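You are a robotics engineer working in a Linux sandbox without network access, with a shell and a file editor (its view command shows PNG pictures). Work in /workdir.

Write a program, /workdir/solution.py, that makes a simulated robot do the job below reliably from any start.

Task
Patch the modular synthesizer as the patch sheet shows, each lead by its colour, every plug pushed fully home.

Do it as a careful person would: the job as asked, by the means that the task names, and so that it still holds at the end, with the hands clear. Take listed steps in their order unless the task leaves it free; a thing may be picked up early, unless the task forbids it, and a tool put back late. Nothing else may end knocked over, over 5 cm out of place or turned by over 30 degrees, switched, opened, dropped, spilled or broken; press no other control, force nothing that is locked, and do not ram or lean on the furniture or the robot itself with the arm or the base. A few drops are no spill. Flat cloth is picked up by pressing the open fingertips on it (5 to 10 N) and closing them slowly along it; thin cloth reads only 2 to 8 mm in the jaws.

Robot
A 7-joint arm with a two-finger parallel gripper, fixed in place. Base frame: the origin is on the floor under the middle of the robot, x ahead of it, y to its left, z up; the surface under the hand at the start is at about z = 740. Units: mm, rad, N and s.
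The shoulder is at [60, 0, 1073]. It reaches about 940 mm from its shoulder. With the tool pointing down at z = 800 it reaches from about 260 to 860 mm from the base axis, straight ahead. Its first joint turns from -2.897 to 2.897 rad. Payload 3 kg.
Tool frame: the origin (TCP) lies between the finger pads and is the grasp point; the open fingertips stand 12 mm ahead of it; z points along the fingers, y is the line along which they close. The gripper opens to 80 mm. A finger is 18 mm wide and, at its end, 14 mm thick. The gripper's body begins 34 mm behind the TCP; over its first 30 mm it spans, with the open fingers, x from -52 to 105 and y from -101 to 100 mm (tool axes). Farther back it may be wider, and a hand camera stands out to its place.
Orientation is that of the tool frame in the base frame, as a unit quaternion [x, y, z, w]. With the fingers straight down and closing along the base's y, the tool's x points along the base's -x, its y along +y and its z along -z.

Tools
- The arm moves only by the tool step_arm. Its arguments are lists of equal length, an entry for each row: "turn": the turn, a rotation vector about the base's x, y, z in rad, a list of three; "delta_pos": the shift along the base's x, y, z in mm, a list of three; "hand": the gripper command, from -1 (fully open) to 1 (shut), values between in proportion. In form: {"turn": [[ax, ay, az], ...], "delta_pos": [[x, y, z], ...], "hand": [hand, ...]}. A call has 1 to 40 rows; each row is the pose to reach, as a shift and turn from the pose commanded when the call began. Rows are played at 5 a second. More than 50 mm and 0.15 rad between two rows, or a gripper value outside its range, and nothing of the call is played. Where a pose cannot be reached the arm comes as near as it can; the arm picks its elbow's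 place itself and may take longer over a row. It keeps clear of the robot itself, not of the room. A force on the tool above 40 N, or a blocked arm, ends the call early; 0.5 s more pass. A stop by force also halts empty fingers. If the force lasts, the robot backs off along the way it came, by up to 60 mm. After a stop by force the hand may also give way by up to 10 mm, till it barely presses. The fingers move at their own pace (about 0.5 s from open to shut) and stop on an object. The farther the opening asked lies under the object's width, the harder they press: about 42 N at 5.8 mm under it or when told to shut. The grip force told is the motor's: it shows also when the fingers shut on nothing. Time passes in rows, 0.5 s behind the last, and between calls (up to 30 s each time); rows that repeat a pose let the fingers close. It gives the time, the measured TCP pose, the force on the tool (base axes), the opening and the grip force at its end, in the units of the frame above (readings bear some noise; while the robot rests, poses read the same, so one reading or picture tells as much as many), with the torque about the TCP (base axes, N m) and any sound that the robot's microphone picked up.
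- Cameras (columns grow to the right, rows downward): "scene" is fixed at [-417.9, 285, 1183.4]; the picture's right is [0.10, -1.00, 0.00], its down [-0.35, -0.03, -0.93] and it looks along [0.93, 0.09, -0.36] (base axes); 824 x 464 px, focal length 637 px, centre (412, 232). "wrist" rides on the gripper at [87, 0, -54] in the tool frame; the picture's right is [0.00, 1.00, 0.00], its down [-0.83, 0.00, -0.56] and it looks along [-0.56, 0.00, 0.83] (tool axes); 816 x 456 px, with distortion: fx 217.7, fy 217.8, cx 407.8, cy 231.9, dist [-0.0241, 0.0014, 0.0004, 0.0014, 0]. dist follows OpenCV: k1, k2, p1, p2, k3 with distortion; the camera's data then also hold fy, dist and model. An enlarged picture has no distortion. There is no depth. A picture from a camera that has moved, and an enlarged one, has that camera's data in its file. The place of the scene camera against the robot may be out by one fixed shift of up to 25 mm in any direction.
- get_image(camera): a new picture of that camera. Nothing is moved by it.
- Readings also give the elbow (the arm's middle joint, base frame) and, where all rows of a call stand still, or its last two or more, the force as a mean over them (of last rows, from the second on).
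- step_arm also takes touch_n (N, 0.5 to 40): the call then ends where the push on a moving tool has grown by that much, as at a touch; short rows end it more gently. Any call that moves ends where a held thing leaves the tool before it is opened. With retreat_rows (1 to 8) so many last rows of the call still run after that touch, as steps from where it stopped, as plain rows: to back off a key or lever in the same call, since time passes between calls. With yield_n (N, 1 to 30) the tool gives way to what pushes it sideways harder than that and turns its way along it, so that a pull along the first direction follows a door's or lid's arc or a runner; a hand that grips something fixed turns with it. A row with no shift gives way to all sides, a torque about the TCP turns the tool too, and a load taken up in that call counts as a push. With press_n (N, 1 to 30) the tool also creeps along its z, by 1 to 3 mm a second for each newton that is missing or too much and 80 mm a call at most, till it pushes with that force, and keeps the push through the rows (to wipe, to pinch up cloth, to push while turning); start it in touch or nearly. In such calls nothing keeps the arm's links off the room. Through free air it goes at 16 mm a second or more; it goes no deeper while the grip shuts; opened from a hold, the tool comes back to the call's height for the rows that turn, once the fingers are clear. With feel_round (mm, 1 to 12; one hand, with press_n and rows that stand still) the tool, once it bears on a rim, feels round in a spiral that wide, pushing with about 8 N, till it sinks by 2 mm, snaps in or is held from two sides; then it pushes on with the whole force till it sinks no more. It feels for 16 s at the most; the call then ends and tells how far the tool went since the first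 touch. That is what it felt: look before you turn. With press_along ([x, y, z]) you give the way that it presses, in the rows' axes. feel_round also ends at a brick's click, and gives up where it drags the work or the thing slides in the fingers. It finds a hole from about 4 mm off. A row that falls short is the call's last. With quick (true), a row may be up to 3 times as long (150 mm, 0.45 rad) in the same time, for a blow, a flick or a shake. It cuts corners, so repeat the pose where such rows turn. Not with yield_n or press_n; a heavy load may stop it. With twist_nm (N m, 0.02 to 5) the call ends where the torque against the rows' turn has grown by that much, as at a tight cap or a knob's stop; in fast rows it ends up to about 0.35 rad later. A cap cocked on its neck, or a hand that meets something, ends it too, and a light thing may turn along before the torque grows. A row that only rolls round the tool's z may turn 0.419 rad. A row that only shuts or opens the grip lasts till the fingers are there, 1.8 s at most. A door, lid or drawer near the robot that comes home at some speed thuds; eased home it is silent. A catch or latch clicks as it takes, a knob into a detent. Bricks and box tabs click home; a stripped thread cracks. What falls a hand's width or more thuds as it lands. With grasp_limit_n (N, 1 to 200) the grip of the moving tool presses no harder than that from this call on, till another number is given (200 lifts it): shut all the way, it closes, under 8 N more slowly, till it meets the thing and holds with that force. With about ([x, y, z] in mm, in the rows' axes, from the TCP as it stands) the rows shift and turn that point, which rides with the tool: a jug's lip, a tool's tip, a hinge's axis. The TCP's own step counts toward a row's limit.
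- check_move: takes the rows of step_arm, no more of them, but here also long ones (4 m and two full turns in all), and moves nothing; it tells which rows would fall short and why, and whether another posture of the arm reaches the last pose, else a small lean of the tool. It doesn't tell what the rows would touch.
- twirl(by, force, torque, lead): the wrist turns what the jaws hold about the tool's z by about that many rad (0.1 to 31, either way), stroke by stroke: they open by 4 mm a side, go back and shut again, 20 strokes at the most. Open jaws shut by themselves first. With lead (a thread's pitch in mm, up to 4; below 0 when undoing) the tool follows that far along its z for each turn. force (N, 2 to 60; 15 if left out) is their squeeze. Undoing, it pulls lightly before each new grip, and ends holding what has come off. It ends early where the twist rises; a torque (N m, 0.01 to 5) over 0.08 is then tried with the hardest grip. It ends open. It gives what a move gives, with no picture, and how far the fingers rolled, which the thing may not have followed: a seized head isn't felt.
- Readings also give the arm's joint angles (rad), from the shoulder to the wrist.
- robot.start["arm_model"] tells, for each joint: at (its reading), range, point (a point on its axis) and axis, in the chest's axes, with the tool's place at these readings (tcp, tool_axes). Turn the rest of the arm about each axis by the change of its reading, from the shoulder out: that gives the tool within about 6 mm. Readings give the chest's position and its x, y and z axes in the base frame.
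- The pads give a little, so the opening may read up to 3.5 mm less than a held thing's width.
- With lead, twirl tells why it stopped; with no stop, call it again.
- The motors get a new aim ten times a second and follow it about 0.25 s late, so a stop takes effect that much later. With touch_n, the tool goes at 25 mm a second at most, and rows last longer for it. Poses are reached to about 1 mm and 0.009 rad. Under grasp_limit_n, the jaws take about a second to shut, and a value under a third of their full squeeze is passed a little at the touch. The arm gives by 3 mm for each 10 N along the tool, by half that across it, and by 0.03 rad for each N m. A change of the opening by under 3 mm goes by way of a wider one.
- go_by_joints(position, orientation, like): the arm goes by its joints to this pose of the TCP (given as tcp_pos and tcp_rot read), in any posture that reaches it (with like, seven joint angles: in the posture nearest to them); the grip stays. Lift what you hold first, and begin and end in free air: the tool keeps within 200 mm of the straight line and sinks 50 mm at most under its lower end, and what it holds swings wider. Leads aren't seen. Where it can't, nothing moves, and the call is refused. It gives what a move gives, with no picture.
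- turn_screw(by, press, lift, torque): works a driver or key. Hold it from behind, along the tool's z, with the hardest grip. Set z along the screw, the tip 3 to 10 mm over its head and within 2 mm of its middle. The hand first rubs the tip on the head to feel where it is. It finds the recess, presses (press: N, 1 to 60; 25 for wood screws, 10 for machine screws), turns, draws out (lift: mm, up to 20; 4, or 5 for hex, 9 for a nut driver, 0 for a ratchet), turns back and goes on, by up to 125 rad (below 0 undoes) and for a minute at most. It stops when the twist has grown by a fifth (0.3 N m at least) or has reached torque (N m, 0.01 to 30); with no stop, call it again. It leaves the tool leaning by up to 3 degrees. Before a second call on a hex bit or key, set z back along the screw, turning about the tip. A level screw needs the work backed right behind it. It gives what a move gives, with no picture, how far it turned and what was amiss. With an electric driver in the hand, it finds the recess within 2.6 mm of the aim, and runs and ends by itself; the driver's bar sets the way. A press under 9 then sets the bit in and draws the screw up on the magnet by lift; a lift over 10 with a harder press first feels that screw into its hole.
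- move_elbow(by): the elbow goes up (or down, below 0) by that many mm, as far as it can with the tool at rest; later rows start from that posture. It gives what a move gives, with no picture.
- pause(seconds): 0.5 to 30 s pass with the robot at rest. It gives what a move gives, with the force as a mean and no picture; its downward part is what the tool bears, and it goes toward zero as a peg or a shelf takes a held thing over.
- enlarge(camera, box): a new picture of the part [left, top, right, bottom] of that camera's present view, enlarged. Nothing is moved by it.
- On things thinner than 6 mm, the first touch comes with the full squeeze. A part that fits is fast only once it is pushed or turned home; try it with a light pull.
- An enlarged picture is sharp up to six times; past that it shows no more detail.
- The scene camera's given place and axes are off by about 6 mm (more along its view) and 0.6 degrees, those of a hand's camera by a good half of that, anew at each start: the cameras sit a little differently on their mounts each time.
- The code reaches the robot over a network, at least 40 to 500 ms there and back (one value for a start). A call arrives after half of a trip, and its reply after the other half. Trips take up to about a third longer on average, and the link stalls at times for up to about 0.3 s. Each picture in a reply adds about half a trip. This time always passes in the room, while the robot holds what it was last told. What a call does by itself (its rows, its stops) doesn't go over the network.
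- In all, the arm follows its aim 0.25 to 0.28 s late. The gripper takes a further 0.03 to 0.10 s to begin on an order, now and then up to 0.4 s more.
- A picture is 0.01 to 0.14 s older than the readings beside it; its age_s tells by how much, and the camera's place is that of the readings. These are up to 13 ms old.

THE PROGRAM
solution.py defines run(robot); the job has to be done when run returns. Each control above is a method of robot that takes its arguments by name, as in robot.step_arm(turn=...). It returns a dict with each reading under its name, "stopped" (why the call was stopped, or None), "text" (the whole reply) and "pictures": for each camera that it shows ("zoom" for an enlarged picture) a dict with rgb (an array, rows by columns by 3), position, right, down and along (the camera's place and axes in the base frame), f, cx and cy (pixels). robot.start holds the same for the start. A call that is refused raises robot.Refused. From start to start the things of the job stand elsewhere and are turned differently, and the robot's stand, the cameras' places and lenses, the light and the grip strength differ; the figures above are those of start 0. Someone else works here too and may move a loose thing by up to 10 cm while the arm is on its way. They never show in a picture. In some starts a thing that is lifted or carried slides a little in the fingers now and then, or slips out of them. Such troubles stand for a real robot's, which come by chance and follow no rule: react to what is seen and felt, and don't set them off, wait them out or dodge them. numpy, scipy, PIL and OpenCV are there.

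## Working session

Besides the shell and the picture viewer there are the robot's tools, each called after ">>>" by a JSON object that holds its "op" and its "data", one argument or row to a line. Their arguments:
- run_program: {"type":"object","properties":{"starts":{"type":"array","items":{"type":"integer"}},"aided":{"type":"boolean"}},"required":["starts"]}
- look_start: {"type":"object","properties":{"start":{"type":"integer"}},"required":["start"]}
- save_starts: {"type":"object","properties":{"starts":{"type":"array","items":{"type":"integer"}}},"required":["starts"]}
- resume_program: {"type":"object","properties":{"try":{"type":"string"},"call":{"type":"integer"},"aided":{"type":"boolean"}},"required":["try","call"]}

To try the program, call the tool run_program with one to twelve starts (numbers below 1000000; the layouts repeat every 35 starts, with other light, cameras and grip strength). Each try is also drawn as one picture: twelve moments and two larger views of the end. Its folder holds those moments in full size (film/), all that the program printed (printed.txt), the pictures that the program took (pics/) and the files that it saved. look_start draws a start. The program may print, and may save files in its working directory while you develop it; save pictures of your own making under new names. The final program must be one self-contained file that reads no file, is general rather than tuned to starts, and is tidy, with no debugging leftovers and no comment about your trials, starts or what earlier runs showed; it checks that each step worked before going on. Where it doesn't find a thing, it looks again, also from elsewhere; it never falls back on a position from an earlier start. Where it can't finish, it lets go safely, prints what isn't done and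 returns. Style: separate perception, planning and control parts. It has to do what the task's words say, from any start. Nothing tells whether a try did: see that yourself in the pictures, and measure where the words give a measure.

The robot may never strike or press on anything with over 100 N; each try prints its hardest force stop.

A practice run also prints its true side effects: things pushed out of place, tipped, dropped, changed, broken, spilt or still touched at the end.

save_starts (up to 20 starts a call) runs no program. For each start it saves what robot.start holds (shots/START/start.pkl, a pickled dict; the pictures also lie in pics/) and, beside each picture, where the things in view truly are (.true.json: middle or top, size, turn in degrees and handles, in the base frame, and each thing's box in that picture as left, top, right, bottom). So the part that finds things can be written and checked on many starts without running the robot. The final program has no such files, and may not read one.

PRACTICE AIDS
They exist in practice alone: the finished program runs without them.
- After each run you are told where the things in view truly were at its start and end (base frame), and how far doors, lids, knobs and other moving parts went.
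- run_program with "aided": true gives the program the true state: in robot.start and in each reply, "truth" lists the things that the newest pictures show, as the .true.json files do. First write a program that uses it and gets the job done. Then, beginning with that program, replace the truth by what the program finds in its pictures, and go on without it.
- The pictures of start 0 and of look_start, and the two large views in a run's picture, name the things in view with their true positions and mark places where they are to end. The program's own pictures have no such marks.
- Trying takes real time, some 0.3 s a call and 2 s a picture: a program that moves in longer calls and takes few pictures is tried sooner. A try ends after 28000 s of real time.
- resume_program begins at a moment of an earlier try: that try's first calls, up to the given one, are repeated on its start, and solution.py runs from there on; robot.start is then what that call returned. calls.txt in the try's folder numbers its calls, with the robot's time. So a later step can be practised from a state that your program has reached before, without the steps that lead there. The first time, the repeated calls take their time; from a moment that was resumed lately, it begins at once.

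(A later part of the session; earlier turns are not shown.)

```bash
cd /workdir && cat src/d_plug.py src/k_room.py src/l_grasp.py
```

```text
# ======================================================================================
# Perception: plugs
# ======================================================================================


@dataclass
class Plug:
    tip: np.ndarray
    axis: np.ndarray            # the way the pin points
    support: float = 0.0        # the share of its outline that the pictures show

    def at(self, behind):
        """Points of the axis so far behind the tip."""
        return self.tip - np.multiply.outer(behind, self.axis)

    @property
    def middle(self):
        return self.at(PLUG_MIDDLE)

    def out_of(self, pose):
        return Plug(pose.out(self.tip), pose.R @ self.axis, self.support)

    def within(self, pose):
        return Plug(pose.into(self.tip), self.axis @ pose.R, self.support)


def plug_outline(plug, eye):
    """The plug's outline seen from `eye`: points, points just outside them, and their part's name."""
    towards = eye - plug.middle
    near = unit(towards - plug.axis * (towards @ plug.axis))
    side = np.cross(plug.axis, near)
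    distance = towards @ near
    points, outside, parts = [], [], []

    def flank(part, behind, radius):
        lean = np.clip(radius / distance, -1, 1) * np.ones_like(behind)
        for sign in (-1, 1):
            out = np.outer(lean, near) + np.outer(sign * np.sqrt(1 - lean ** 2), side)
            points.append(plug.at(behind) + out * np.reshape(radius, (-1, 1)))
            outside.append(out)
            parts.extend([part] * len(behind))

    def rim(part, behind, radius, way, angles):
        centre = plug.at(behind)
        view = unit(eye - centre)
        tilt = way * view @ plug.axis
        bulge = -np.sign(tilt) * near
        points.append(centre + radius * (np.outer(np.cos(angles), bulge) + np.outer(np.sin(angles), side)))
        ahead = unit(way * plug.axis - view * tilt)
        out = np.outer(np.cos(angles), ahead) + np.outer(abs(tilt) * np.sin(angles), side)
        outside.append(out / np.linalg.norm(out, axis=1, keepdims=True))
        parts.extend([part] * len(angles))

    flank("barrel", np.linspace(PIN_LENGTH + 1.5, BARREL_END - 1.5, 24), BARREL_RADIUS)
    flank("tail", np.linspace(BARREL_END + 3, PLUG_LENGTH - 1.5, 4), np.interp(np.linspace(3, 8.5, 4), (0, 10), TAIL_RADII))
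    flank("pin", np.linspace(2.5, 9.0, 6), PIN_RADIUS)
    rim("front", PIN_LENGTH + 0.1, BARREL_RADIUS - 0.3, 1, np.radians([-58, -50, -42, -34, -27, 27, 34, 42, 50, 58]))
    rim("back", BARREL_END - 0.1, BARREL_RADIUS - 0.3, -1, np.radians([-62, -55, 55, 62]))
    rim("tip", 0.0, 0.95, 1, np.radians([-35, -20, -7, 7, 20, 35]))
    return np.vstack(points), np.vstack(outside), np.array(parts)


def find_edges(view, shade, plug, reach):
    """Searches across the expected outline, by colour, or within a short reach by contrast.

    Gives the edges' pixels, the outline's normals there, and how clear each edge is.
    """
    points, outside, parts = plug_outline(plug, view.pose.p)
    pixels = view.project(points)
    normals = view.project(points + 0.1 * outside) - pixels
    normals /= np.linalg.norm(normals, axis=1, keepdims=True) + 1e-9
    scale = float(view.scale(plug.middle))
    span = max(reach * scale, 1.6)
    offsets = np.arange(-np.ceil(span * 2), np.ceil(span * 2) + 1) / 2
    line = pixels[:, None] + offsets[None, :, None] * normals[:, None]
    step = normals[:, None]
    metal = np.isin(parts, ("pin", "tip"))
    wide = max(1.0, 0.4 * scale)
    fall = pick(shade, line - wide * step) - pick(shade, line + wide * step)
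    if reach > 1.0:
        strength, least = np.where(metal[:, None], 0.0, fall), 0.3
    else:
        image = view.rgb.astype(np.float32)
        strength = np.linalg.norm(pick(image, line + 0.8 * step) - pick(image, line - 0.8 * step), axis=-1)
        coloured = pick(shade, pixels - max(2.0, 1.2 * scale) * normals) - pick(shade, pixels + max(2.0, 1.2 * scale) * normals)
        strength, least = strength * (metal | (coloured > 0.3))[:, None], 14.0
    strength = ndimage.gaussian_filter1d(strength, 1.0, axis=1) * (1 - 0.4 * (offsets / offsets[-1]) ** 2)
    best = np.clip(strength.argmax(1), 1, len(offsets) - 2)
    rows = np.arange(len(best))
    left, peak, right = (strength[rows, best + k] for k in (-1, 0, 1))
    shift = offsets[best] + 0.25 * (left - right) / np.minimum(left - 2 * peak + right, -1e-6)
    clear = (peak > least) & (peak >= left) & (peak >= right) & view.shows(pixels, span + 2)
    return pixels + np.where(clear, shift, 0.0)[:, None] * normals, normals, clear


def fit_plug(views, shades, plug, prior, reaches=(4.0, 2.5, 1.5, 0.7, 0.4)):
    """Fits the plug's outline to the pictures; `prior` gives further residuals of a pose."""
    for reach in reaches:
        edges = [find_edges(view, shade, plug, reach) for view, shade in zip(views, shades)]
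        across = axes(plug.axis, np.roll(plug.axis, 1) + [0.3, -0.2, 0.1])[:, :2]
        start = plug

        def moved(x):
            axis = unit(start.axis + across @ x[3:] / 20)
            return Plug(start.middle + x[:3] + axis * PLUG_MIDDLE, axis)

        def misses(trial):
            return np.concatenate([((view.project(plug_outline(trial, view.pose.p)[0]) - pixels) * normals).sum(1)[clear]
                                   / view.scale(start.middle) for view, (pixels, normals, clear) in zip(views, edges)])

        fit = least_squares(lambda x: np.r_[misses(moved(x)), prior(moved(x)), 0.003 * x], np.zeros(5),
                            loss="soft_l1", f_scale=reach / 6, max_nfev=8)
        plug = moved(fit.x)
        plug.support = float(np.sum(np.abs(misses(plug)) < 0.45) / sum(len(edge[2]) for edge in edges))
    return plug



def plug_likeness(view, shade, middles, ways):
    """How well plugs with these middles and axes would explain a colour map: up to 1."""
    side = np.cross(ways, view.pose.p - middles)
    side /= np.linalg.norm(side, axis=-1, keepdims=True) + 1e-9

    def coloured(along, across):
        places = np.array(list(itertools.product(along, across)), float)
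        points = middles[:, None] + places[:, :1] * ways[:, None] + places[:, 1:] * side[:, None]
        return view.sample(shade, points).mean(1)

    barrel, tail = coloured((-11, -5, 5, 11), (-3.5, 0, 3.5)), coloured((-17, -21, -26), (0,))
    beside = 0.7 * coloured((-9, 0, 9), (-8, 8)) + 0.3 * coloured((-22,), (-6.5, 6.5))
    return barrel * (0.65 + 0.35 * tail) - 0.8 * beside - 0.6 * coloured((19, 24), (0,))


def best_two(values):
    """The second best of what several views say, so that two agree and the rest may be blind."""
    return np.sort(values, axis=0)[-min(2, len(values))]


def colour_seeds(views, shades, table, around, reach, heights):
    """Points near `around` where two views show a spot of colour as wide as a plug, the fullest first."""
    seeds, fullness = [], []
    for height in heights:
        grid = plane_grid(flat_pose(around[0], around[1], table + height, 0.0), reach, reach, 2.0)
        plans = [view.sample(shade, grid) for view, shade in zip(views, shades)]
        full = best_two([cv2.GaussianBlur(plan, (0, 0), 1.5) - 0.6 * cv2.GaussianBlur(plan, (0, 0), 6.0) for plan in plans])
        seeds.append(grid[full > 0.33])
        fullness.append(full[full > 0.33])
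    return np.vstack(seeds)[np.argsort(-np.concatenate(fullness))]


def spot_plugs(views, shades, seeds, floor):
    """Rough poses of loose plugs with their middles at seeds; `floor` gives the height under a point."""
    ways = np.array([heading(yaw) * np.cos(dip) - UP * np.sin(dip)
                     for dip in np.radians([-30, -15, 0, 15, 30, 50, 72]) for yaw in np.radians(np.arange(0, 360, 12))])
    above = np.repeat([seed[2] - floor(seed) for seed in seeds], len(ways))
    middles, ways = np.repeat(seeds, len(ways), axis=0), np.tile(ways, (len(seeds), 1))
    hovering = above + np.minimum(25 * ways[:, 2], -16 * ways[:, 2]) - 5.5
    middles, ways, hovering = middles[hovering > -7], ways[hovering > -7], hovering[hovering > -7]
    if not len(middles):
        return []
    scores = best_two([plug_likeness(view, shade, middles, ways) for view, shade in zip(views, shades)])
    scores -= 0.1 * np.abs(ways[:, 2]) + np.clip(hovering / 100, 0, 0.15)
    pixels = [view.project(middles) for view in views]
    plugs = []
    while scores.max() > 0.45 and len(plugs) < 4:
        best = scores.argmax()
        plugs.append(Plug(middles[best] + ways[best] * PLUG_MIDDLE, ways[best]))
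        for view, seen in zip(views, pixels):
            line = view.project(plugs[-1].at(np.linspace(10, 48, 12)))
            scores[cKDTree(line).query(seen)[0] < 6 * view.scale(middles[best])] = 0
    return plugs


def measure_loose(views, shades, plug, floor):
    """Refines a loose plug's pose; it is not taken to sink into what it lies on."""
    def sunk(trial):
        return 0.5 * np.minimum(trial.at(np.array([PIN_LENGTH, BARREL_END]))[:, 2] - floor - BARREL_RADIUS, 0.0)

    return fit_plug(views, shades, plug, sunk)


def measure_held(view, shade, tool, guess):
    """The plug between the jaws, in the tool frame, or None if the picture shows none there."""
    x, z, dips = (grid.ravel() for grid in np.meshgrid(np.arange(-16, 36, 1.5), np.arange(-8, 36, 1.5), np.radians(np.arange(-40, 131, 6))))
    middles, ways = np.column_stack([x, 0 * x, z]), np.column_stack([np.cos(dips), 0 * x, np.sin(dips)])
    pinched = np.min([np.linalg.norm(np.maximum(np.abs(middles + ahead * ways - UP) - [9, 0, 11], 0), axis=1)
                      for ahead in (-13, -6, 0, 6, 13)], axis=0) < 1.0
    middles, ways = middles[pinched], ways[pinched]
    likeness = plug_likeness(view, shade, tool.out(middles), ways @ tool.R.T)
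    best = np.argmax(likeness - 0.006 * np.linalg.norm(middles - guess.middle, axis=1) - 0.2 * np.linalg.norm(ways - guess.axis, axis=1))
    if likeness[best] < 0.5:
        return None
    rough = Plug(middles[best] + PLUG_MIDDLE * ways[best], ways[best])

    def between_jaws(trial):
        held = trial.within(tool)
        return np.r_[0.2 * held.middle[1], 30 * held.axis[1], 0.03 * (held.middle - rough.middle), 0.6 * (held.axis - rough.axis)]

    return fit_plug([view], [shade], rough.out_of(tool), between_jaws, (3.0, 2.0, 1.2, 0.8, 0.8, 0.6, 0.4)).within(tool)


# ======================================================================================
# Planning: room for the hand
# ======================================================================================


def lattice(xs, ys, zs):
    return np.array(list(itertools.product(xs, ys, zs)), float)


def fingertips(opening):
    """The corners and edges of the fingers' ends, in the tool frame."""
    inner = opening / 2
    return lattice((-9, 0, 9), (-inner - 14, -inner - 7, -inner, inner, inner + 7, inner + 14), (FINGER_END,))


def hand_points(opening):
    """Points on the undersides of the fingers, the gripper, its camera and the wrist, in the tool frame."""
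    flanks = [lattice((-9, 9), (-opening / 2 - out, opening / 2 + out), (z,)) for out, z in ((16, 0), (21, -14), (26, -28))]
    camera = [lattice((x,), (-15, -5, 5, 15), (z,)) for x, z in
              ((35, -66), (48, -66), (61, -66), (75, -61), (86, -54), (97, -47), (105, -58), (111, -72))]
    wrist = [60 * heading(angle) + UP * z for angle in np.arange(0, 6.2, np.pi / 6) for z in (-130, -190, -250)]
    return np.vstack([fingertips(opening), *flanks, *camera, wrist,
                      lattice((-20, -7, 7, 20), np.linspace(-102, 102, 21), (-34,)),
                      lattice((-22, 22), (-102, -60, 60, 102), (-65, -100)),
                      lattice((-52, -40, -28), np.linspace(-30, 30, 6), (-50,))])


def box_distance(points, low, high):
    """The distance from an axis-parallel box; below zero inside it."""
    beyond = np.maximum(np.subtract(low, points), points - high)
    return np.linalg.norm(np.maximum(beyond, 0), axis=-1) + np.minimum(beyond.max(-1), 0)


class Room:
    """What is known to stand on and around the table."""

    def __init__(self, panel, sheet):
        self.panel, self.sheet = panel, sheet
        self.table = panel.p[2] - PANEL_HEIGHT
        self.plugged = {}                   # jack: colour of the plug in it
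        self.others = cKDTree(np.full((1, 3), 1e5))

    def add_surfaces(self, points):
        """Takes as obstacles those surface points that are not the synthesizer's, the sheet's or the arm's."""
        unknown = (np.minimum(self.from_case(points), self.from_sheet(points)) > 22) & (np.linalg.norm(points[:, :2], axis=1) > 230)
        self.others = cKDTree(obstacle_columns(points[unknown], self.table))

    def from_case(self, points):
        local = np.abs(self.panel.into(points) + UP * 200) - UP * 200
        rim = CASE_HEIGHT - PANEL_HEIGHT
        return np.min([box_distance(local, [-99, -99, -200], [CASE_HALF[0], CASE_FRONT, 0]),
                       box_distance(local, [CASE_HALF[0] - 14, -99, -200], [*CASE_HALF, rim]),
                       box_distance(local, [-99, PANEL_HALF_DEPTH, -200], [CASE_HALF[0], CASE_FRONT, rim])], axis=0)

    def from_sheet(self, points):
        top = SHEET_SIZE[1] * np.sin(SHEET_SLOPE)
        around = box_distance(self.sheet.into(points), [-SHEET_SIZE[0] / 2, 0, -200], [SHEET_SIZE[0] / 2, SHEET_STAND, top])
        return np.maximum(around, sheet_face(self.sheet).into(points)[..., 2]) - 3

    def distance(self, points, ignore=None):
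        """How far points are from everything but the table, the loose leads and the plug in jack `ignore`."""
        local = self.panel.into(points)
        nearest = np.min([self.from_case(points), self.from_sheet(points), box_distance(local, *KNOB_STRIP),
                          self.others.query(points, distance_upper_bound=45.0)[0] - 3], axis=0)
        for jack in self.plugged.keys() - {ignore}:
            top = JACKS[jack] + UP * (PLUG_LENGTH - PIN_LENGTH)
            nearest = np.minimum(nearest, box_distance(local, JACKS[jack], top) - BARREL_RADIUS - 1)
        return np.minimum(nearest, 40.0)

    def clearance(self, poses, points, ignore=None):
        """For each pose, the least distance that these points of the tool keep."""
        return self.distance(np.array([pose.out(points) for pose in poses]), ignore).min(1)

    def floor(self, point):
        """The height of what lies under a point: the panel or the table."""
        return self.panel.p[2] if np.all(np.abs(self.panel.into(point)[:2]) < CASE_HALF) else self.table

    def hides(self, eye, point):
        return bool(self.distance(np.linspace(point + 4 * unit(eye - point), eye, 60)).min() < 0)


def strain(pose):
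    """Zero where the arm reaches a pose with ease, and over 1 where it does not reach it."""
    wrist = pose.out([0, 0, -207.0]) - SHOULDER
    down = wrist @ pose.R[:, 2]
    stretch = np.hypot(np.sqrt(max(wrist @ wrist - down ** 2, 0.0)) - 88.0, down)
    roll = wrist_roll(pose)
    return max(0.0, (stretch - 690) / 30, (330 - np.linalg.norm(pose.p[:2])) / 60,
               1 + (ROLL_RANGE[0] - roll) / 0.25, 1 + (roll - ROLL_RANGE[1]) / 0.25)


def turning(start, end):
    return float(np.linalg.norm(lean_and_yaw(end) - lean_and_yaw(start)))


def route(room, start, end, points):
    """Waypoints from one pose in free air to another, on the first way that keeps these tool points clear."""
    def lifted(pose, height):
        return pose.shifted(UP * max(0.0, room.panel.p[2] + height - pose.p[2]))

    ways = []
    for height in (CRUISE, CRUISE + 60, CRUISE + 150):
        first, last = lifted(start, height), lifted(end, height)
        between = room.panel.into((first.p + last.p) / 2)
        hub = room.panel.out([np.clip(between[0], -200, 200), -70.0, between[2]])
        ways += [[first, last, end], [first, Pose(hub, first.R), Pose(hub, last.R), last, end]]
    need = min(12.0, room.clearance([start, end], points).min() - 1)
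    kept = []
    for way in ways:
        kept.append(room.clearance(interpolate([start, *way], 20.0, 0.15), points).min())
        if kept[-1] >= need:
            return way
    return ways[int(np.argmax(kept))]


def viewpoints(room, target, start, facing=None):
    """Two poses side by side from which the hand camera looks down on a point of the table."""
    yaws = np.r_[yaw_of(start if facing is None else Pose(target, axes(-UP, facing))) + np.radians(np.arange(0, 360, 30))]
    points, options = hand_points(LOOKING_OPENING), []
    around = target + lattice((-25, 25), (-25, 25), (0,))
    around = np.vstack([target, around[room.distance(around) > 6]])
    for yaw, back in itertools.product(yaws, (30.0, 0.0, 75.0)):
        R = axes(-UP, heading(yaw))
        poses = [Pose(np.r_[target[:2], room.table + 175] + R @ [-back, aside, 0], R) for aside in (-110, -50, 0, 50, 110)]
        hidden = [np.mean([room.hides(pose.out(CAMERA_PLACE), point) for point in around]) for pose in poses]
        costs = [6 * blind + 10 * (strain(pose) > 1) + 0.5 * strain(pose) + max(0.0, 20 - kept)
                 for pose, blind, kept in zip(poses, hidden, room.clearance(poses, points))]
        cost = 0.4 * angle_between(R[:, 0], heading(yaws[0])) + abs(back - 30) / 100
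        for first, second, extra in ((1, 3, 0.0), (0, 2, 0.3), (2, 4, 0.3)):
            options.append((cost + extra + costs[first] + costs[second], [poses[first], poses[second]]))
    return sorted(min(options, key=lambda option: option[0])[1], key=lambda pose: np.linalg.norm(pose.p - start.p))


# ======================================================================================
# Planning: grasps, the roll against the case, and laying a lead out
# ======================================================================================


@dataclass
class Grasp:
    pose: Pose
    opening: float
    held: Plug                  # the plug in the tool frame, once the jaws are shut
    grounded: bool              # whether the fingertips go down to what the plug lies on
    cost: float


def grasp_shape(plug, floor, twist, roll, pitch):
    """The grasp of a lying plug, tip towards the camera, with the hand so turned from plumb and square."""
    R = axes(-UP, turn(UP * twist) @ level(plug.axis)) @ turn([roll, 0, 0]) @ turn([0, pitch, 0])
    opening = (22.0 if abs(roll) < 0.11 else 19.0) + 26 * abs(np.tan(twist))
    axis = unit((plug.axis @ R) * [1, 0, 1])
    ahead = 3.0 - 12 * np.clip(axis[2], 0, 0.3)
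    lowest = -(fingertips(opening) @ R[2]).min()
    deepest = (floor + lowest - plug.at(GRIP_PLACE)[2] + ahead * R[2, 0]) / -R[2, 2]
    depth = max(deepest, 6.5)
    behind = GRIP_PLACE - max(0.0, depth - 7.5) - 8 * abs(np.sin(twist))
    pinch = np.array([ahead, 0.0, depth])
    cost = (0.4 * max(0.0, depth - 8)) ** 2 + (twist / 0.6) ** 2 + (roll / 0.3) ** 2 + (pitch / 0.5) ** 2
    return Grasp(Pose.placing(pinch, plug.at(behind), R), opening, Plug(pinch + behind * axis, axis), deepest > 4.5,
                 cost + 10 * max(0.0, -axis[2] - 0.1) + (np.inf if depth > DEEPEST_PINCH else 0.0))


def plan_grasp(room, plug, clutter=None, rolls=(0, 3, 5, 7, 9, 11), twists=(0, 15, 30, 45), pitches=(-10, 0, 12, 22)):
    """The best grasp of a loose plug that leaves the hand room, or None. `clutter` tells where other leads lie."""
    def both_ways(angles):
        return np.radians(sorted({sign * angle for angle in angles for sign in (-1, 1)}))

    floor, best = room.floor(plug.middle), None
    shapes = [grasp_shape(plug, floor, *angles) for angles in itertools.product(both_ways(twists), both_ways(rolls), np.radians(pitches))]
    for grasp in sorted(shapes, key=lambda shape: shape.cost):
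        if grasp.cost >= (best.cost if best else np.inf):
            break
        effort = strain(grasp.pose)
        if effort > 1:
            continue
        points = grasp.pose.out(hand_points(grasp.opening))
        points[:, 2] = np.maximum(points[:, 2], floor + 5)
        kept = room.distance(points).min()
        if kept < 1.0:
            continue
        grasp.cost += effort + 0.25 * max(0.0, 6 - kept)
        if clutter is not None:
            sweep = np.linspace(8, grasp.opening / 2 + 15, 10)
            grasp.cost += 6 * clutter(grasp.pose.out(lattice((-10, -5, 0, 5, 10), np.r_[-sweep, sweep], (FINGER_END - 2,)))).mean()
        if best is None or grasp.cost < best.cost:
            best = grasp
    return best


def dip_of(held):
    """How far a held plug points from the tool's x towards its z."""
    return float(np.arctan2(held.axis[2], held.axis[0]))


def pinch_of(held):
    """The middle of the part of a held plug's barrel that lies between the pads, as a distance from its tip."""
    behind = np.linspace(PIN_LENGTH, BARREL_END, 53)
    gaps = box_distance(held.at(behind) * [1, 0, 1], [-9, -1, -10], [9, 1, FINGER_END])
    return float(behind[gaps <= max(gaps.min(), 0.0)].mean())


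def roll_path(held, contact, inward):
    """Poses that stand a held plug upright about its tip, which rests at `contact` on a wall that it faces."""
    dip, reach = dip_of(held), pinch_of(held) + 1.0
    pinch, tilt = held.at(reach), max(0.0, ROLL_START - dip)
    square = axes(-UP, inward)
    poses = []
    for share in np.linspace(0, 1, 16):
        angle = dip + tilt + share * (ROLL_END - dip - tilt)
        radius = reach - 2.5 * min(1.0, 1.75 * share)
        place = contact + radius * (UP * np.sin(angle) - inward * np.cos(angle))
        poses.append(Pose.placing(pinch, place, square @ turn([0, -tilt * (1 - share), 0])))
    return poses


def plan_roll(room, held, start, jack, anchor):
    """The best place on the case to stand a held plug upright, with the lead's other end at `anchor`.

    Gives the contact and the way into the wall, both in the panel's frame.
    """
    walls = [([side * CASE_HALF[0], y, -6.0], [-side, 0.0, 0.0]) for side in (-1, 1) for y in (-45, -58, -30, -15, 0, 20)]
    walls += [([x, -CASE_FRONT, -6.0], [0.0, 1.0, 0.0]) for x in range(-140, 141, 35)]
    points, options = hand_points(12.0), []
    for index, (contact, inward) in enumerate(walls):
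        way = room.panel.R @ inward
        path = roll_path(held, room.panel.out(contact), way)
        poses = [path[0].shifted(-12 * way), *path[::3]]
        cost = 0.5 * max(0.0, 8 - room.clearance(poses, points).min()) + 10 * (strain(path[0]) > 1) + strain(path[0])
        cost += (np.linalg.norm(path[0].p - start.p) + 2 * np.linalg.norm(contact - JACKS[jack])) / 500 + 0.15 * turning(start, path[0])
        cost += 0.02 * (index % 6) + 1.5 * (inward[1] > 0)
        if anchor is not None:
            cost += max(0.0, np.linalg.norm(path[0].p - anchor) - SLACK_REACH) / 15
        options.append((cost, np.array(contact, float), np.array(inward)))
    return min(options, key=lambda option: option[0])[1:]


def plan_insertion(room, held, jack, start):
    """The tool's axes for pushing a held plug plumb into a jack, with room for the fingers to open."""
    points, options = hand_points(RELEASE_OPENING), []
    home = room.panel.out(JACKS[jack] - UP * PIN_LENGTH)
    for yaw in yaw_of(room.panel) + np.radians(np.arange(0, 360, 15)):
        pose = Pose.placing(held.tip, home, plumb(held, heading(yaw)))
        kept = room.clearance([pose], points, jack)[0]
        options.append((max(0.0, 10 - kept) + 10 * (strain(pose) > 1) + strain(pose) + turning(start, pose), pose.R))
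    return min(options, key=lambda option: option[0])[1]


def plumb(held, facing):
    """The tool's axes, with its x towards `facing`, that point a held plug straight down."""
    return axes(-UP, facing) @ axes(held.axis, np.array([1.0, 0.0, 0.0])).T
```

```bash
cd /workdir && cat src/c_panel.py src/e_room.py dev/rec.py dev/tlist.py dev/trace.py dev/util.py dev/t_view.py
```

```text
# ======================================================================================
# Perception: the synthesizer
# ======================================================================================


def flat_pose(x, y, z, yaw):
    return Pose(np.array([x, y, z], float), turn(UP * yaw))


def panel_template(step):
    """The panel's pattern of light and dark modules in their dark case."""
    local = plane_grid(flat_pose(0, 0, 0, 0), CASE_HALF[0], PANEL_HALF_DEPTH + 5, step)
    module = np.floor(local[..., 0] / MODULE_PITCH + MODULES / 2).astype(int)
    inside = (module >= 0) & (module < MODULES) & (np.abs(local[..., 1]) < PANEL_HALF_DEPTH)
    shade = np.where(inside, np.take(MODULE_SHADES, module, mode="clip"), 0.22)
    return cv2.GaussianBlur(shade.astype(np.float32), (0, 0), 3.0 / step)


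def match_panel(view, around, reach, yaws, step):
    """The best match of the panel's pattern near a point of its plane: (score, pose)."""
    template, shades = panel_template(step), grey(view.rgb)
    best = (-1.0, None)
    for yaw in yaws:
        grid = plane_grid(flat_pose(*around, yaw), reach + CASE_HALF[0], reach + CASE_HALF[1], step)
        plan = cv2.GaussianBlur(view.sample(shades, grid, float(shades.mean())), (0, 0), 3.0 / step)
        scores = cv2.matchTemplate(plan, template, cv2.TM_CCOEFF_NORMED)
        _, score, _, (col, row) = cv2.minMaxLoc(scores)
        if score > best[0]:
            middle = grid[row + template.shape[0] // 2, col + template.shape[1] // 2]
            best = (score, flat_pose(*middle, yaw))
    return best


def yaw_of(pose):
    return float(np.arctan2(pose.R[1, 0], pose.R[0, 0]))


def find_panel(view, around, reach):
    """The panel's rough pose in one view: (score, pose). Its front faces the robot's side."""
    facing = np.arctan2(around[1], around[0]) - np.pi / 2
    _, rough = match_panel(view, around, reach, facing + np.radians(np.arange(-90, 91, 6)), 6.0)
    return max((match_panel(view, rough.p + UP * lift, 45.0, yaw_of(rough) + np.radians(np.arange(-5, 5.1, 1.0)), 2.0)
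                for lift in (-8.0, 0.0, 8.0)), key=lambda match: match[0])


def jack_pixels(view, panel, reach):
    """The jacks that a view shows within `reach` of where they are expected: (indices, pixels)."""
    step, span = 0.25, 9.5
    radius = np.linalg.norm(plane_grid(flat_pose(0, 0, 0, 0), span, span, step), axis=-1)
    ring = np.exp(-0.5 * ((radius - 7.2) / 0.45) ** 2)
    hole = 1 / (1 + np.exp((radius - 2.1) / 0.3))
    shades = grey(view.rgb)
    found, pixels = [], []
    for index, jack in enumerate(JACKS):
        at = panel.out(jack)
        grid = plane_grid(Pose(at, panel.R), span + reach, span + reach, step)
        if not view.shows(view.project(at), 12 * view.scale(at)):
            continue
        dark_module = MODULE_SHADES[index // ROWS] < 0.5
        template = (1.5 * ring - 0.6 * hole if dark_module else -0.5 * ring - hole).astype(np.float32)
        scores = cv2.matchTemplate(view.sample(shades, grid), template, cv2.TM_CCOEFF_NORMED)
        _, score, _, (col, row) = cv2.minMaxLoc(scores)
        if score < 0.55 or not (0 < col < scores.shape[1] - 1 and 0 < row < scores.shape[0] - 1):
            continue
        peak = np.array([col + peak_offset(scores[row, col - 1:col + 2]), row + peak_offset(scores[row - 1:row + 2, col])])
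        offset = (peak - (scores.shape[0] - 1) / 2) * step
        found.append(index)
        pixels.append(view.project(panel.out(jack + [*offset, 0.0])))
    return np.array(found, int), np.array(pixels).reshape(-1, 2)


def peak_offset(three):
    left, middle, right = three
    return 0.5 * (left - right) / np.minimum(left - 2 * middle + right, -1e-9)



def jack_misses(view, panel, indices, pixels):
    """How far, in mm, the seen jacks lie from those of a panel at this pose."""
    points = panel.out(JACKS[indices])
    return ((view.project(points) - pixels) / view.scale(points)[:, None]).ravel()


def calibrate(views, panel):
    """Fits the panel's pose and the hand camera's mount to the jacks in several views.

    Gives both, and the median miss in mm.
    """
    def misses(x):
        for view in views:
            view.set_mount(x[4:])
        return np.concatenate([jack_misses(view, flat_pose(*x[:4]), *seen) for view, seen in zip(views, sightings)]
                              + [0.02 * x[4:7], 10.0 * x[7:]])

    x = np.r_[panel.p, yaw_of(panel), np.zeros(6)]
    sightings = [jack_pixels(view, panel, 13.0) for view in views]
    for _ in range(2):
        if sum(len(indices) >= 3 for indices, _ in sightings) < 3:
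            return panel, np.zeros(6), np.inf
        x = least_squares(misses, x, loss="cauchy", f_scale=0.4, x_scale=[1, 1, 1, 0.005] + [1] * 3 + [0.005] * 3).x
        miss = float(np.median(np.abs(misses(x))))
        sightings = [jack_pixels(view, flat_pose(*x[:4]), 4.0) for view in views]
    return flat_pose(*x[:4]), x[4:], miss


def track_panel(view, panel, reach=5.0):
    """The panel slid on the table to where this view shows its jacks, or None if it shows too few."""
    indices, pixels = jack_pixels(view, panel, reach)
    if len(indices) < 2:
        return None
    seen = panel.into(view.on_plane(pixels, panel.p))[:, :2]
    own = JACKS[indices, :2]
    offsets = seen - own
    agree = np.linalg.norm(offsets[:, None] - offsets[None], axis=-1) < 0.8 + 0.015 * np.linalg.norm(own[:, None] - own[None], axis=-1)
    group = agree[np.argmax(agree.sum(1))]
    if group.sum() < max(2, len(indices) / 2):
        return None
    centre = own[group].mean(0)
    arms, shifts = own[group] - centre, offsets[group] - offsets[group].mean(0)
    angle = np.sum(arms[:, 0] * shifts[:, 1] - arms[:, 1] * shifts[:, 0]) / (np.sum(arms ** 2) + 60.0 ** 2)
    return Pose.placing([*centre, 0.0], panel.out([*seen[group].mean(0), 0.0]), panel.R @ turn(UP * angle))


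def white_gains(view, panel):
    """Gains that make the light modules grey."""
    x, y = np.meshgrid(np.linspace(-28, 28, 15), np.linspace(-55, 25, 15))
    points = np.concatenate([np.stack([x + (m - 2) * MODULE_PITCH, y, 0 * x], -1).reshape(-1, 3) for m in (0, 2)])
    pixels = view.project(panel.out(points))
    colour = np.median(pick(view.rgb, pixels[view.shows(pixels)]), axis=0)
    return colour.mean() / colour


# ======================================================================================
# Perception: what else stands around
# ======================================================================================


def surface_points(reference, others):
    """Points of the surfaces in a picture, matched in pictures from a few centimetres beside it."""
    lens = np.array([[reference.focal[0], 0, reference.centre[0]], [0, reference.focal[1], reference.centre[1]], [0, 0, 1]])
    size = tuple(int(n) for n in reference.size)

    def detail(view):
        shades = np.log(grey(cv2.undistort(view.rgb, lens, view.dist)) + 20)
        return cv2.GaussianBlur(shades, (0, 0), 0.8) - cv2.GaussianBlur(shades, (0, 0), 3.0)

    def mean(image):
        return cv2.blur(image, (9, 9))

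    own = detail(reference)
    energy = mean(own * own) + 1e-5
    nearness = np.linspace(0.0, 1 / 170, 80)
    scores = np.ones((len(nearness),) + own.shape, np.float32) * 2
    for other in others:
        theirs = detail(other)
        R, shift = other.pose.R.T @ reference.pose.R, other.pose.into(reference.pose.p)
        for layer, near in zip(scores, nearness):
            warp = lens @ (R + near * np.outer(shift, UP)) @ np.linalg.inv(lens)
            moved = cv2.warpPerspective(theirs, warp, size, flags=cv2.INTER_LINEAR | cv2.WARP_INVERSE_MAP)
            np.minimum(layer, mean(own * moved) / np.sqrt(energy * (mean(moved * moved) + 1e-5)), out=layer)
    best = scores.argmax(0)
    rows, cols = np.nonzero((scores.max(0) > 0.75) & (best > 8) & (best < len(nearness) - 1))
    best, curves = best[rows, cols], scores[:, rows, cols]
    three = [np.take_along_axis(curves, best[None] + k, 0)[0] for k in (-1, 0, 1)]
    rivals = np.where(np.abs(np.arange(len(nearness))[:, None] - best) > 4, curves, -1).max(0)
    depth = 1 / ((best + peak_offset(three)) * nearness[1])
    rays = np.column_stack([cols, rows, np.ones_like(cols)]) @ np.linalg.inv(lens).T
    return reference.pose.out(rays * depth[:, None])[three[1] - rivals > 0.2]


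def obstacle_columns(points, table):
    """Points that fill the space under clusters of surface points. Tall ones count as walls, without gaps."""
    cell = 6.0
    points = points[(points[:, 2] > table + 22) & (points[:, 2] < table + 260)]
    points = points[cKDTree(points).query_ball_point(points, 12.0, return_length=True) >= 25]
    cells, members, counts = np.unique(np.round(points[:, :2] / cell), axis=0, return_inverse=True, return_counts=True)
    tops = [(place * cell, np.percentile(points[members.ravel() == index, 2], 75))
            for index, place in enumerate(cells) if counts[index] >= 4]
    posts = np.reshape([place for place, top in tops if top > table + 100], (-1, 2))
    posts = posts[np.unique(np.round(posts / 30), axis=0, return_index=True)[1]]
    spans = [np.linspace(posts[first], posts[second], 25) for first, second in cKDTree(posts).query_pairs(170.0)]
    tops += [(place * cell, np.inf) for place in np.unique(np.round(np.reshape(spans, (-1, 2)) / cell), axis=0)]
    columns = [[*place, height] for place, top in tops
               for height in np.arange(top if top < table + 130 else table + 450, table, -cell)]
    return np.array(columns + [[1e5] * 3])


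import pickle as _pk, time as _tm
class Recorder:
    def __init__(s,robot):
        s._r=robot; s.start=robot.start; s.Refused=robot.Refused; s.log=[]; s.trace=[]; s.calls=0; s.t0=_tm.time(); s._add('start',{},robot.start,0)
    def _add(s,name,k,o,dt):
        o=dict(o)
        if 'pictures' in o: o['pictures']={c:{**p,'rgb':cv2.imencode('.png',p['rgb'])[1]} for c,p in o['pictures'].items()}
        s.log.append((name,k,o,dt))
    def __getattr__(s,name):
        def f(**k):
            s.calls+=1; t=_tm.time(); o=getattr(s._r,name)(**k); s._add(name,k,o,_tm.time()-t); return o
        return f
    def save(s):
        _pk.dump(s.log,open('log.pkl','wb')); _pk.dump(s.trace,open('trace.pkl','wb')); print('real time %.0f s, calls %d'%(_tm.time()-s.t0,len(s.log)))

def fmt(a): return np.array2string(np.asarray(a,float),precision=1,suppress_small=True,separator=',').replace(' ','')
def rep(arm,tag,P=None):
    o=arm.reading; extra=[l for l in o['text'].split('\n') if l.split(':')[0] not in('time','tcp_pos','tcp_rot','contact_force','moment','finger_gap','finger_force','joint angles','elbow','chest position','chest axes',"joints allow a turn about the tool's z of")]
    print(tag,o['time'],fmt(arm.pose.p if P is None else P.into(arm.pose.p)),'e',fmt(arm.pose.p-arm.aim.p),'F',fmt(arm.force),'gap',arm.gap,o['finger_force'],[e[:150] for e in extra])
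def tru(o,name):
    print('    ',[(t['centre'],t['yaw'],t['tilt'],t['foot_top_z']) for t in o.get('truth',[]) if name in t['name'] and 'yaw' in t])
def recorded(f):
    def run(robot):
        robot=Recorder(robot)
        try: f(robot)
        finally: robot.save()
    return run

_TRACE_F=['calibrate','spot_plugs','measure_loose','plan_grasp','plan_roll','measure_held']
_TRACE_M=['survey','seek_panel','find_plugs','close_on','stand_upright','line_up','press_home','plug_in','let_go']


import functools as _ft, copy as _cp, traceback as _tb
_REC=[None]
def _plain(v):
    if isinstance(v,Plug): return ('Plug',v.tip.copy(),v.axis.copy(),v.support)
    if isinstance(v,Pose): return ('Pose',v.p.copy(),v.R.copy())
    if isinstance(v,Grasp): return ('Grasp',_plain(v.pose),v.opening,_plain(v.held),v.grounded,v.cost)
    if isinstance(v,View): return ('View',getattr(v,'idx',None))
    if isinstance(v,(list,tuple)): return [_plain(x) for x in v]
    if isinstance(v,np.ndarray): return v.copy() if v.size<200 else None
    if isinstance(v,(int,float,str,bool,np.floating,np.integer)): return v
    return None
def _short(v,P=None):
    if isinstance(v,Plug): return f"P{fmt(v.tip if np.abs(v.tip).max()<200 or P is None else P.into(v.tip))}{np.round(v.axis if np.abs(v.tip).max()<200 or P is None else v.axis@P.R,2).tolist()}s{v.support:.2f}".replace(' ','')
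    if isinstance(v,Grasp): return f"G(c{v.cost:.1f},o{v.opening:.0f},roll{np.degrees(v.pose.R[2,1]):.0f},pitch{np.degrees(v.pose.R[2,0]):.0f},{_short(v.held)})"
    if isinstance(v,Pose): return fmt(P.into(v.p)) if P else fmt(v.p)
    if isinstance(v,(list,tuple)): return '['+' '.join(_short(x,P) for x in v if not isinstance(x,View))+']'
    if isinstance(v,np.ndarray): return fmt(v) if v.size<10 else '#'
    if isinstance(v,(float,np.floating)): return '%.2f'%v
    return str(v) if v is None or isinstance(v,(int,str,np.integer)) else ''
_JOB=[None]
def _wrap(f,name,method):
    @_ft.wraps(f)
    def g(*a,**k):
        if method: _JOB[0]=a[0]
        J=_JOB[0]; n0=len(_REC[0].log); res='EXC'
        try:
            res=f(*a,**k); return res
        finally:
            P=J.room.panel if J and J.room else None
            st=dict(name=name,n0=n0,n1=len(_REC[0].log),args=_plain(a[1:] if method else a),res=_plain(res),held=_plain(J.held) if J else None,panel=_plain(P),mount=J.camera.mount.copy(),gains=J.gains,plugged=dict(J.room.plugged) if P else {},sheet=_plain(J.room.sheet) if P else None,aim=_plain(J.arm.aim))
            _REC[0].trace.append(st)
            print(f"#{_REC[0].calls} t{J.arm.reading['time']:.0f} {name}",*[x for x in a if isinstance(x,(str,int,np.integer))],'->',_short(res,P),*(['| held',_short(J.held),'gap',J.arm.gap,'F',fmt(J.arm.force)] if method and J.held else []))
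    return g
for _n in _TRACE_F: globals()[_n]=_wrap(globals()[_n],_n,False)
for _n in _TRACE_M: setattr(Patcher,_n,_wrap(getattr(Patcher,_n),_n,True))
_vi=View.__init__
def _vinit(s,picture,mount=None):
    _vi(s,picture,mount); s.idx=len(_REC[0].log)-1
View.__init__=_vinit
_run=run
def run(robot):
    robot=Recorder(robot); _REC[0]=robot
    try: _run(robot)
    finally:
        robot.save()
        J=_JOB[0]; print('\n'*30); print('RESULT',len(J.room.plugged) if J and J.room else None,'t',J.arm.reading['time'])
import json,cv2,numpy as np,sys
sys.path.insert(0,'/workdir/dev')
from base import *
def load(p):
    p=p[:-4] if p.endswith('.png') else p
    d=json.load(open(p+'.json')); d={k:(np.array(v) if isinstance(v,list) else v) for k,v in d.items()}
    d['rgb']=cv2.imread(p+'.png')[:,:,::-1].copy(); return d
def rect(pic,o,u,v,W,H,s):
    xs=(np.arange(int(W*s))+.5)/s-W/2; ys=H/2-(np.arange(int(H*s))+.5)/s
    P=o+xs[None,:,None]*u+ys[:,None,None]*v
    q=proj(pic,P).astype(np.float32)
    return cv2.remap(pic['rgb'],q[...,0]-.5,q[...,1]-.5,cv2.INTER_CUBIC)
def grid(im,W,H,s,d=10):
    im=im.copy()
    for x in range(-int(W/2)//d*d,int(W/2)+1,d):
        X=int((x+W/2)*s); cv2.line(im,(X,0),(X,6),(255,255,0),1)
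        if x%(2*d)==0: cv2.putText(im,str(x),(X-10,18),0,.35,(255,255,0),1)
    for y in range(-int(H/2)//d*d,int(H/2)+1,d):
        Y=int((H/2-y)*s); cv2.line(im,(0,Y),(6,Y),(255,255,0),1); cv2.putText(im,str(y),(8,Y+4),0,.35,(255,255,0),1)
    return im
def save(f,im): cv2.imwrite(f,im[:,:,::-1])
def loadlog(run):
    import glob,pickle
    L=pickle.load(open(glob.glob(f'/workdir/runs/{run}/log.pkl')[0],'rb'))
    for n,k,o,dt in L:
        for p in o.get('pictures',{}).values(): p['rgb']=cv2.imdecode(p['rgb'],1)
    return L
def draw_plug(V,plug,shade=None,im=None,k=3,reach=.4):
    import lib
    pts,out,parts=lib.plug_outline(plug,V.pose.p); px=V.project(pts)
    c=px.mean(0); h=int(V.scale(plug.middle)*34); 
    M=np.array([[1,0,h-c[0]],[0,1,h-c[1]]])*(200/h)*k/2
    n=int(200*k)
    im=cv2.warpAffine(V.rgb if im is None else im,M,(n,n),flags=cv2.INTER_CUBIC)
    f=lambda p:tuple((M@np.r_[p,1]*16).astype(int))
    if shade is not None:
        e,nn,cl=lib.find_edges(V,shade,plug,reach)
        for p in e[cl]: cv2.circle(im,f(p),32,(0,255,0),1,cv2.LINE_AA,4)
    for p in px: cv2.circle(im,f(p),14,(255,255,0),-1,cv2.LINE_AA,4)
    return im
import sys; sys.path.insert(0,'/workdir/dev'); sys.path.insert(0,'/workdir')
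from util import loadlog,save
import numpy as np, cv2
L=loadlog(sys.argv[1]); ims=[]
for n,k,o,dt in L:
    for c,p in o.get('pictures',{}).items():
        ims.append(cv2.resize(p['rgb'],(660,368),interpolation=cv2.INTER_AREA))
while len(ims)%3: ims.append(ims[0]*0)
save('/workdir/v/x.png',np.vstack([np.hstack(ims[i:i+3]) for i in range(0,len(ims),3)]))
```

>>> {"op": "run_program", "data": {
  "starts": [0,8],
  "aided": true
}}

```text
start 0: the program ran to its end; ended at 491 s after 261 calls; force stops 0; side effects: none; picture: runs/012_start0/film.png
truly, at the start (base frame, mm): blue patch lead middle [252.0, 509.0, 742.0]; blue patch plug middle [164.0, 437.0, 745.0], turned -39.0 degrees; blue patch plug middle [199.0, 408.0, 745.0], turned -39.0 degrees; red patch lead middle [399.0, 659.0, 742.0]; red patch plug middle [311.0, 587.0, 746.0], turned -39.0 degrees; red patch plug middle [347.0, 558.0, 745.0], turned -39.0 degrees; green patch lead middle [408.0, 180.0, 742.0]; green patch plug middle [274.0, 320.0, 745.0], turned -139.0 degrees; green patch plug middle [542.0, 41.0, 745.0], turned -139.0 degrees; orange patch lead middle [694.0, 238.0, 742.0]; orange patch plug middle [605.0, 168.0, 745.0], turned -41.0 degrees; orange patch plug middle [640.0, 138.0, 745.0], turned -41.0 degrees; purple patch lead middle [777.0, 253.0, 742.0]; purple patch plug middle [722.0, 154.0, 745.0], turned -17.0 degrees; purple patch plug middle [766.0, 140.0, 745.0], turned -17.0 degrees; modular synthesizer middle [484.0, 342.0, 768.0], turned -49.0 degrees
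truly, at the end (base frame, mm): blue patch lead middle [461.0, 479.0, 844.0]; blue patch plug middle [396.0, 463.0, 803.0], turned 34.0 degrees; blue patch plug middle [439.0, 413.0, 803.0], turned 124.0 degrees; red patch lead middle [293.0, 581.0, 742.0]; red patch plug middle [295.0, 453.0, 746.0], turned 19.0 degrees; red patch plug middle [420.0, 545.0, 746.0], turned 62.0 degrees; green patch lead middle [339.0, 438.0, 773.0]; green patch plug middle [366.0, 563.0, 746.0], turned -100.0 degrees; green patch plug middle [416.0, 277.0, 746.0], turned -147.0 degrees; orange patch lead middle [566.0, 304.0, 835.0]; orange patch plug middle [656.0, 224.0, 745.0], turned -169.0 degrees; orange patch plug middle [441.0, 326.0, 810.0], turned -163.0 degrees; purple patch lead middle [539.0, 201.0, 889.0]; purple patch plug middle [569.0, 219.0, 803.0], turned -161.0 degrees; purple patch plug middle [483.0, 276.0, 809.0], turned -76.0 degrees; modular synthesizer middle [484.0, 342.0, 768.0], turned -49.0 degrees
0.00 P[-318.7,239.6,-24.][0.94,0.22,-0.26]s0.00 P[-396.,221.6,-44.][-0.94,-0.22,-0.26]s0.00]
#219 t404 measure_loose -> P[-394.4,238.7,-48.7][-0.63,-0.13,-0.76]s0.34
#219 t404 measure_loose -> P[-314.8,252.1,-24.7][0.99,0.12,0.1]s0.33
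#219 t404 measure_loose -> P[-314.6,238.2,-30.4][0.93,0.18,-0.32]s0.31
#219 t404 measure_loose -> P[-398.4,222.6,-17.7][-0.98,-0.18,0.09]s0.26
#229 t425 spot_plugs -> [P[396.3,-39.2,-46.5][0.92,-0.39,0.0]s0.00]
#229 t425 measure_loose -> P[396.6,-42.8,-47.1][0.88,-0.48,-0.0]s0.70
#229 t425 find_plugs purple 11 -> [[P[396.6,-42.8,-47.1][0.88,-0.48,-0.0]s0.70] []]
#229 t425 plan_grasp -> G(c0.0,o22,roll0,pitch0,P[40.,0.,7.1][1.0,0.0,0.0]s0.00)
#231 t428 measure_loose -> P[396.4,-42.8,-46.8][0.88,-0.48,0.01]s0.64
#231 t428 plan_grasp -> G(c0.0,o22,roll0,pitch0,P[40.,0.,6.8][1.0,0.0,-0.01]s0.00)
#235 t435 close_on -> None | held P[40.,0.,6.6][1.0,0.0,-0.01]s0.00 gap 9.8 F [-0.2,-0.4,0.5]
#235 t435 plan_roll 11 -> [[179.,-58.,-6.] [-1.,0.,0.]]
#237 t441 measure_held -> P[40.9,0.7,5.][0.99,-0.01,-0.1]s0.72
#241 t450 stand_upright purple 11 -> None | held P[5.4,1.1,43.4][0.09,-0.0,1.0]s0.00 gap 9.9 F [-0.2,0.7,-0.2]
#243 t453 measure_held -> P[2.1,1.,47.3][0.1,0.0,1.0]s0.92
#243 t453 line_up purple 11 -> [47.1,-44.9,47.5] | held P[2.1,1.,47.3][0.1,0.0,1.0]s0.92 gap 9.9 F [0.6,0.5,0.]
#247 t458 measure_held -> P[3.3,0.8,45.9][0.13,-0.01,0.99]s0.91
#247 t458 line_up purple 11 -> [47.2,-44.8,46.2] | held P[3.3,0.8,45.9][0.13,-0.01,0.99]s0.91 gap 9.9 F [-0.1,0.2,1.7]
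#250 t464 press_home 11 -> EXC | held P[3.3,0.8,45.9][0.13,-0.01,0.99]s0.91 gap 10.0 F [0.7,-1.2,-0.6]
#250 t464 plug_in purple 11 -> EXC | held P[3.3,0.8,45.9][0.13,-0.01,0.99]s0.91 gap 10.0 F [0.7,-1.2,-0.6]
purple: the plug does not go home
#255 t472 spot_plugs -> []
#259 t481 spot_plugs -> [P[-395.4,237.6,-51.7][-0.63,-0.15,-0.77]s0.00 P[-320.,254.2,-24.][0.97,0.23,0.0]s0.00 P[-314.7,239.,-24.][0.97,0.23,0.0]s0.00 P[-395.7,220.6,-44.][-0.94,-0.22,-0.26]s0.00]
#259 t481 measure_loose -> P[-396.,237.7,-49.4][-0.7,-0.17,-0.69]s0.32
#259 t481 measure_loose -> P[-314.5,253.1,-24.8][0.98,0.15,0.16]s0.39
#259 t481 measure_loose -> P[-313.6,237.6,-28.5][0.96,0.17,-0.21]s0.34
#259 t481 measure_loose -> P[-397.5,222.3,-16.3][-0.96,-0.18,0.19]s0.28
#259 t481 find_plugs purple 11 -> [[P[-314.5,253.1,-24.8][0.98,0.15,0.16]s0.39] []]
#259 t481 plan_grasp -> None
purple: the hand has no room at the purple plug
real time 827 s, calls 262































RESULT 5 t 490.9

start 8: the program ran to its end; ended at 392 s after 211 calls; force stops 1, the hardest at 40 N; side effects: none; picture: runs/012_start8/film.png
truly, at the start (base frame, mm): blue patch lead middle [395.0, 511.0, 742.0]; blue patch plug middle [315.0, 431.0, 745.0], turned -33.0 degrees; blue patch plug middle [354.0, 405.0, 745.0], turned -33.0 degrees; red patch lead middle [360.0, 338.0, 742.0]; red patch plug middle [250.0, 312.0, 745.0], turned -65.0 degrees; red patch plug middle [269.0, 270.0, 745.0], turned -65.0 degrees; green patch lead middle [496.0, -17.0, 742.0]; green patch plug middle [364.0, 125.0, 745.0], turned -140.0 degrees; green patch plug middle [629.0, -158.0, 745.0], turned -140.0 degrees; orange patch lead middle [741.0, 25.0, 742.0]; orange patch plug middle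 [663.0, -57.0, 745.0], turned -55.0 degrees; purple patch lead middle [798.0, -36.0, 742.0]; purple patch plug middle [725.0, -123.0, 745.0], turned -28.0 degrees; purple patch plug middle [766.0, -144.0, 745.0], turned -28.0 degrees; modular synthesizer middle [513.0, 157.0, 768.0], turned -43.0 degrees; patch sheet middle [676.0, 337.0, 873.0], turned -43.0 degrees
truly, at the end (base frame, mm): blue patch lead middle [331.0, 268.0, 781.0]; blue patch plug middle [329.0, 139.0, 747.0], turned -128.0 degrees; blue patch plug middle [412.0, 267.0, 803.0], turned 40.0 degrees; red patch lead middle [370.0, 349.0, 743.0]; red patch plug middle [257.0, 317.0, 746.0], turned -69.0 degrees; red patch plug middle [274.0, 338.0, 746.0], turned -99.0 degrees; green patch lead middle [374.0, 234.0, 806.0]; green patch plug middle [418.0, 224.0, 803.0], turned 93.0 degrees; green patch plug middle [427.0, 124.0, 746.0], turned -138.0 degrees; orange patch lead middle [730.0, -83.0, 747.0]; orange patch plug middle [631.0, -25.0, 746.0], turned -119.0 degrees; orange patch plug middle [648.0, -20.0, 746.0], turned -136.0 degrees; purple patch lead middle [794.0, -44.0, 742.0]; purple patch plug middle [722.0, -124.0, 746.0], turned -22.0 degrees; purple patch plug middle [780.0, -166.0, 746.0], turned -14.0 degrees; modular synthesizer middle [513.0, 157.0, 768.0], turned -43.0 degrees
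nded pose is now the measured one
#190 t348 spot_plugs -> [P[186.7,-61.3,-46.5][-0.95,-0.32,0.0]s0.00 P[182.2,-51.3,-35.][-0.96,-0.12,0.26]s0.00 P[266.7,-41.9,-53.5][0.96,0.12,-0.26]s0.00]
#190 t348 measure_loose -> P[185.,-63.5,-46.][-0.94,-0.34,-0.02]s0.44
#190 t348 measure_loose -> P[181.5,-48.3,-40.8][-0.98,0.06,-0.17]s0.60
#190 t348 measure_loose -> P[274.1,-46.7,-44.2][1.0,-0.04,0.03]s0.37
#190 t348 find_plugs orange 12 -> [[P[181.5,-48.3,-40.8][-0.98,0.06,-0.17]s0.60 P[185.,-63.5,-46.][-0.94,-0.34,-0.02]s0.44] []]
#190 t348 plan_grasp -> G(c0.2,o22,roll0,pitch0,P[37.5,0.,12.7][0.99,-0.0,0.17]s0.00)
#190 t348 plan_grasp -> G(c0.5,o29,roll-5,pitch0,P[37.3,0.,9.2][1.0,-0.0,0.05]s0.00)
#192 t355 measure_loose -> P[185.,-63.5,-46.][-0.94,-0.34,-0.03]s0.30
#192 t355 plan_grasp -> G(c0.5,o29,roll-5,pitch0,P[37.3,0.,9.3][1.0,-0.0,0.05]s0.00)
orange: the orange plug is not as it was seen
#196 t363 spot_plugs -> [P[351.1,-85.7,-46.5][0.22,-0.97,0.0]s0.00 P[395.4,-74.6,-46.5][0.22,-0.97,0.0]s0.00]
#196 t363 measure_loose -> P[352.6,-85.2,-47.3][0.26,-0.97,-0.02]s0.48
#196 t363 measure_loose -> P[396.5,-72.4,-46.9][0.25,-0.97,-0.0]s0.49
#196 t363 find_plugs purple 13 -> [[P[396.5,-72.4,-46.9][0.25,-0.97,-0.0]s0.49 P[352.6,-85.2,-47.3][0.26,-0.97,-0.02]s0.48] []]
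#196 t363 plan_grasp -> G(c1.4,o37,roll-3,pitch0,P[35.,0.,7.6][1.0,0.0,-0.03]s0.00)
#196 t363 plan_grasp -> G(c0.3,o22,roll0,pitch0,P[39.8,0.,7.3][1.0,0.0,0.02]s0.00)
#198 t367 measure_loose -> P[396.5,-72.4,-46.8][0.25,-0.97,-0.0]s0.48
#198 t367 plan_grasp -> G(c1.4,o37,roll-3,pitch0,P[35.1,0.,7.5][1.0,0.0,-0.03]s0.00)
#202 t376 close_on -> EXC | held P[35.1,0.2,11.1][1.0,0.0,-0.03]s0.00 gap 3.1 F [0.3,-0.1,0.6]
purple: the jaws do not hold a plug
#207 t382 spot_plugs -> [P[425.1,-77.6,-46.5][0.42,-0.91,0.0]s0.00 P[355.,-86.9,-39.5][0.41,-0.88,0.26]s0.00]
#207 t382 measure_loose -> P[427.8,-76.8,-47.1][0.49,-0.87,-0.02]s0.36
#207 t382 measure_loose -> P[353.5,-87.6,-46.5][0.36,-0.93,0.01]s0.62
#207 t382 find_plugs purple 13 -> [[P[353.5,-87.6,-46.5][0.36,-0.93,0.01]s0.62 P[427.8,-76.8,-47.1][0.49,-0.87,-0.02]s0.36] []]
#207 t382 plan_grasp -> G(c0.2,o22,roll3,pitch0,P[39.2,0.,7.8][1.0,0.0,-0.01]s0.00)
#207 t382 plan_grasp -> G(c4.1,o37,roll-3,pitch21,P[26.7,0.,22.][0.93,0.0,0.37]s0.00)
#209 t386 measure_loose -> P[427.6,-76.9,-46.2][0.49,-0.87,0.01]s0.41
#209 t386 plan_grasp -> None
purple: the purple plug is not as it was seen
real time 637 s, calls 212































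RESULT 2 t 391.4
```

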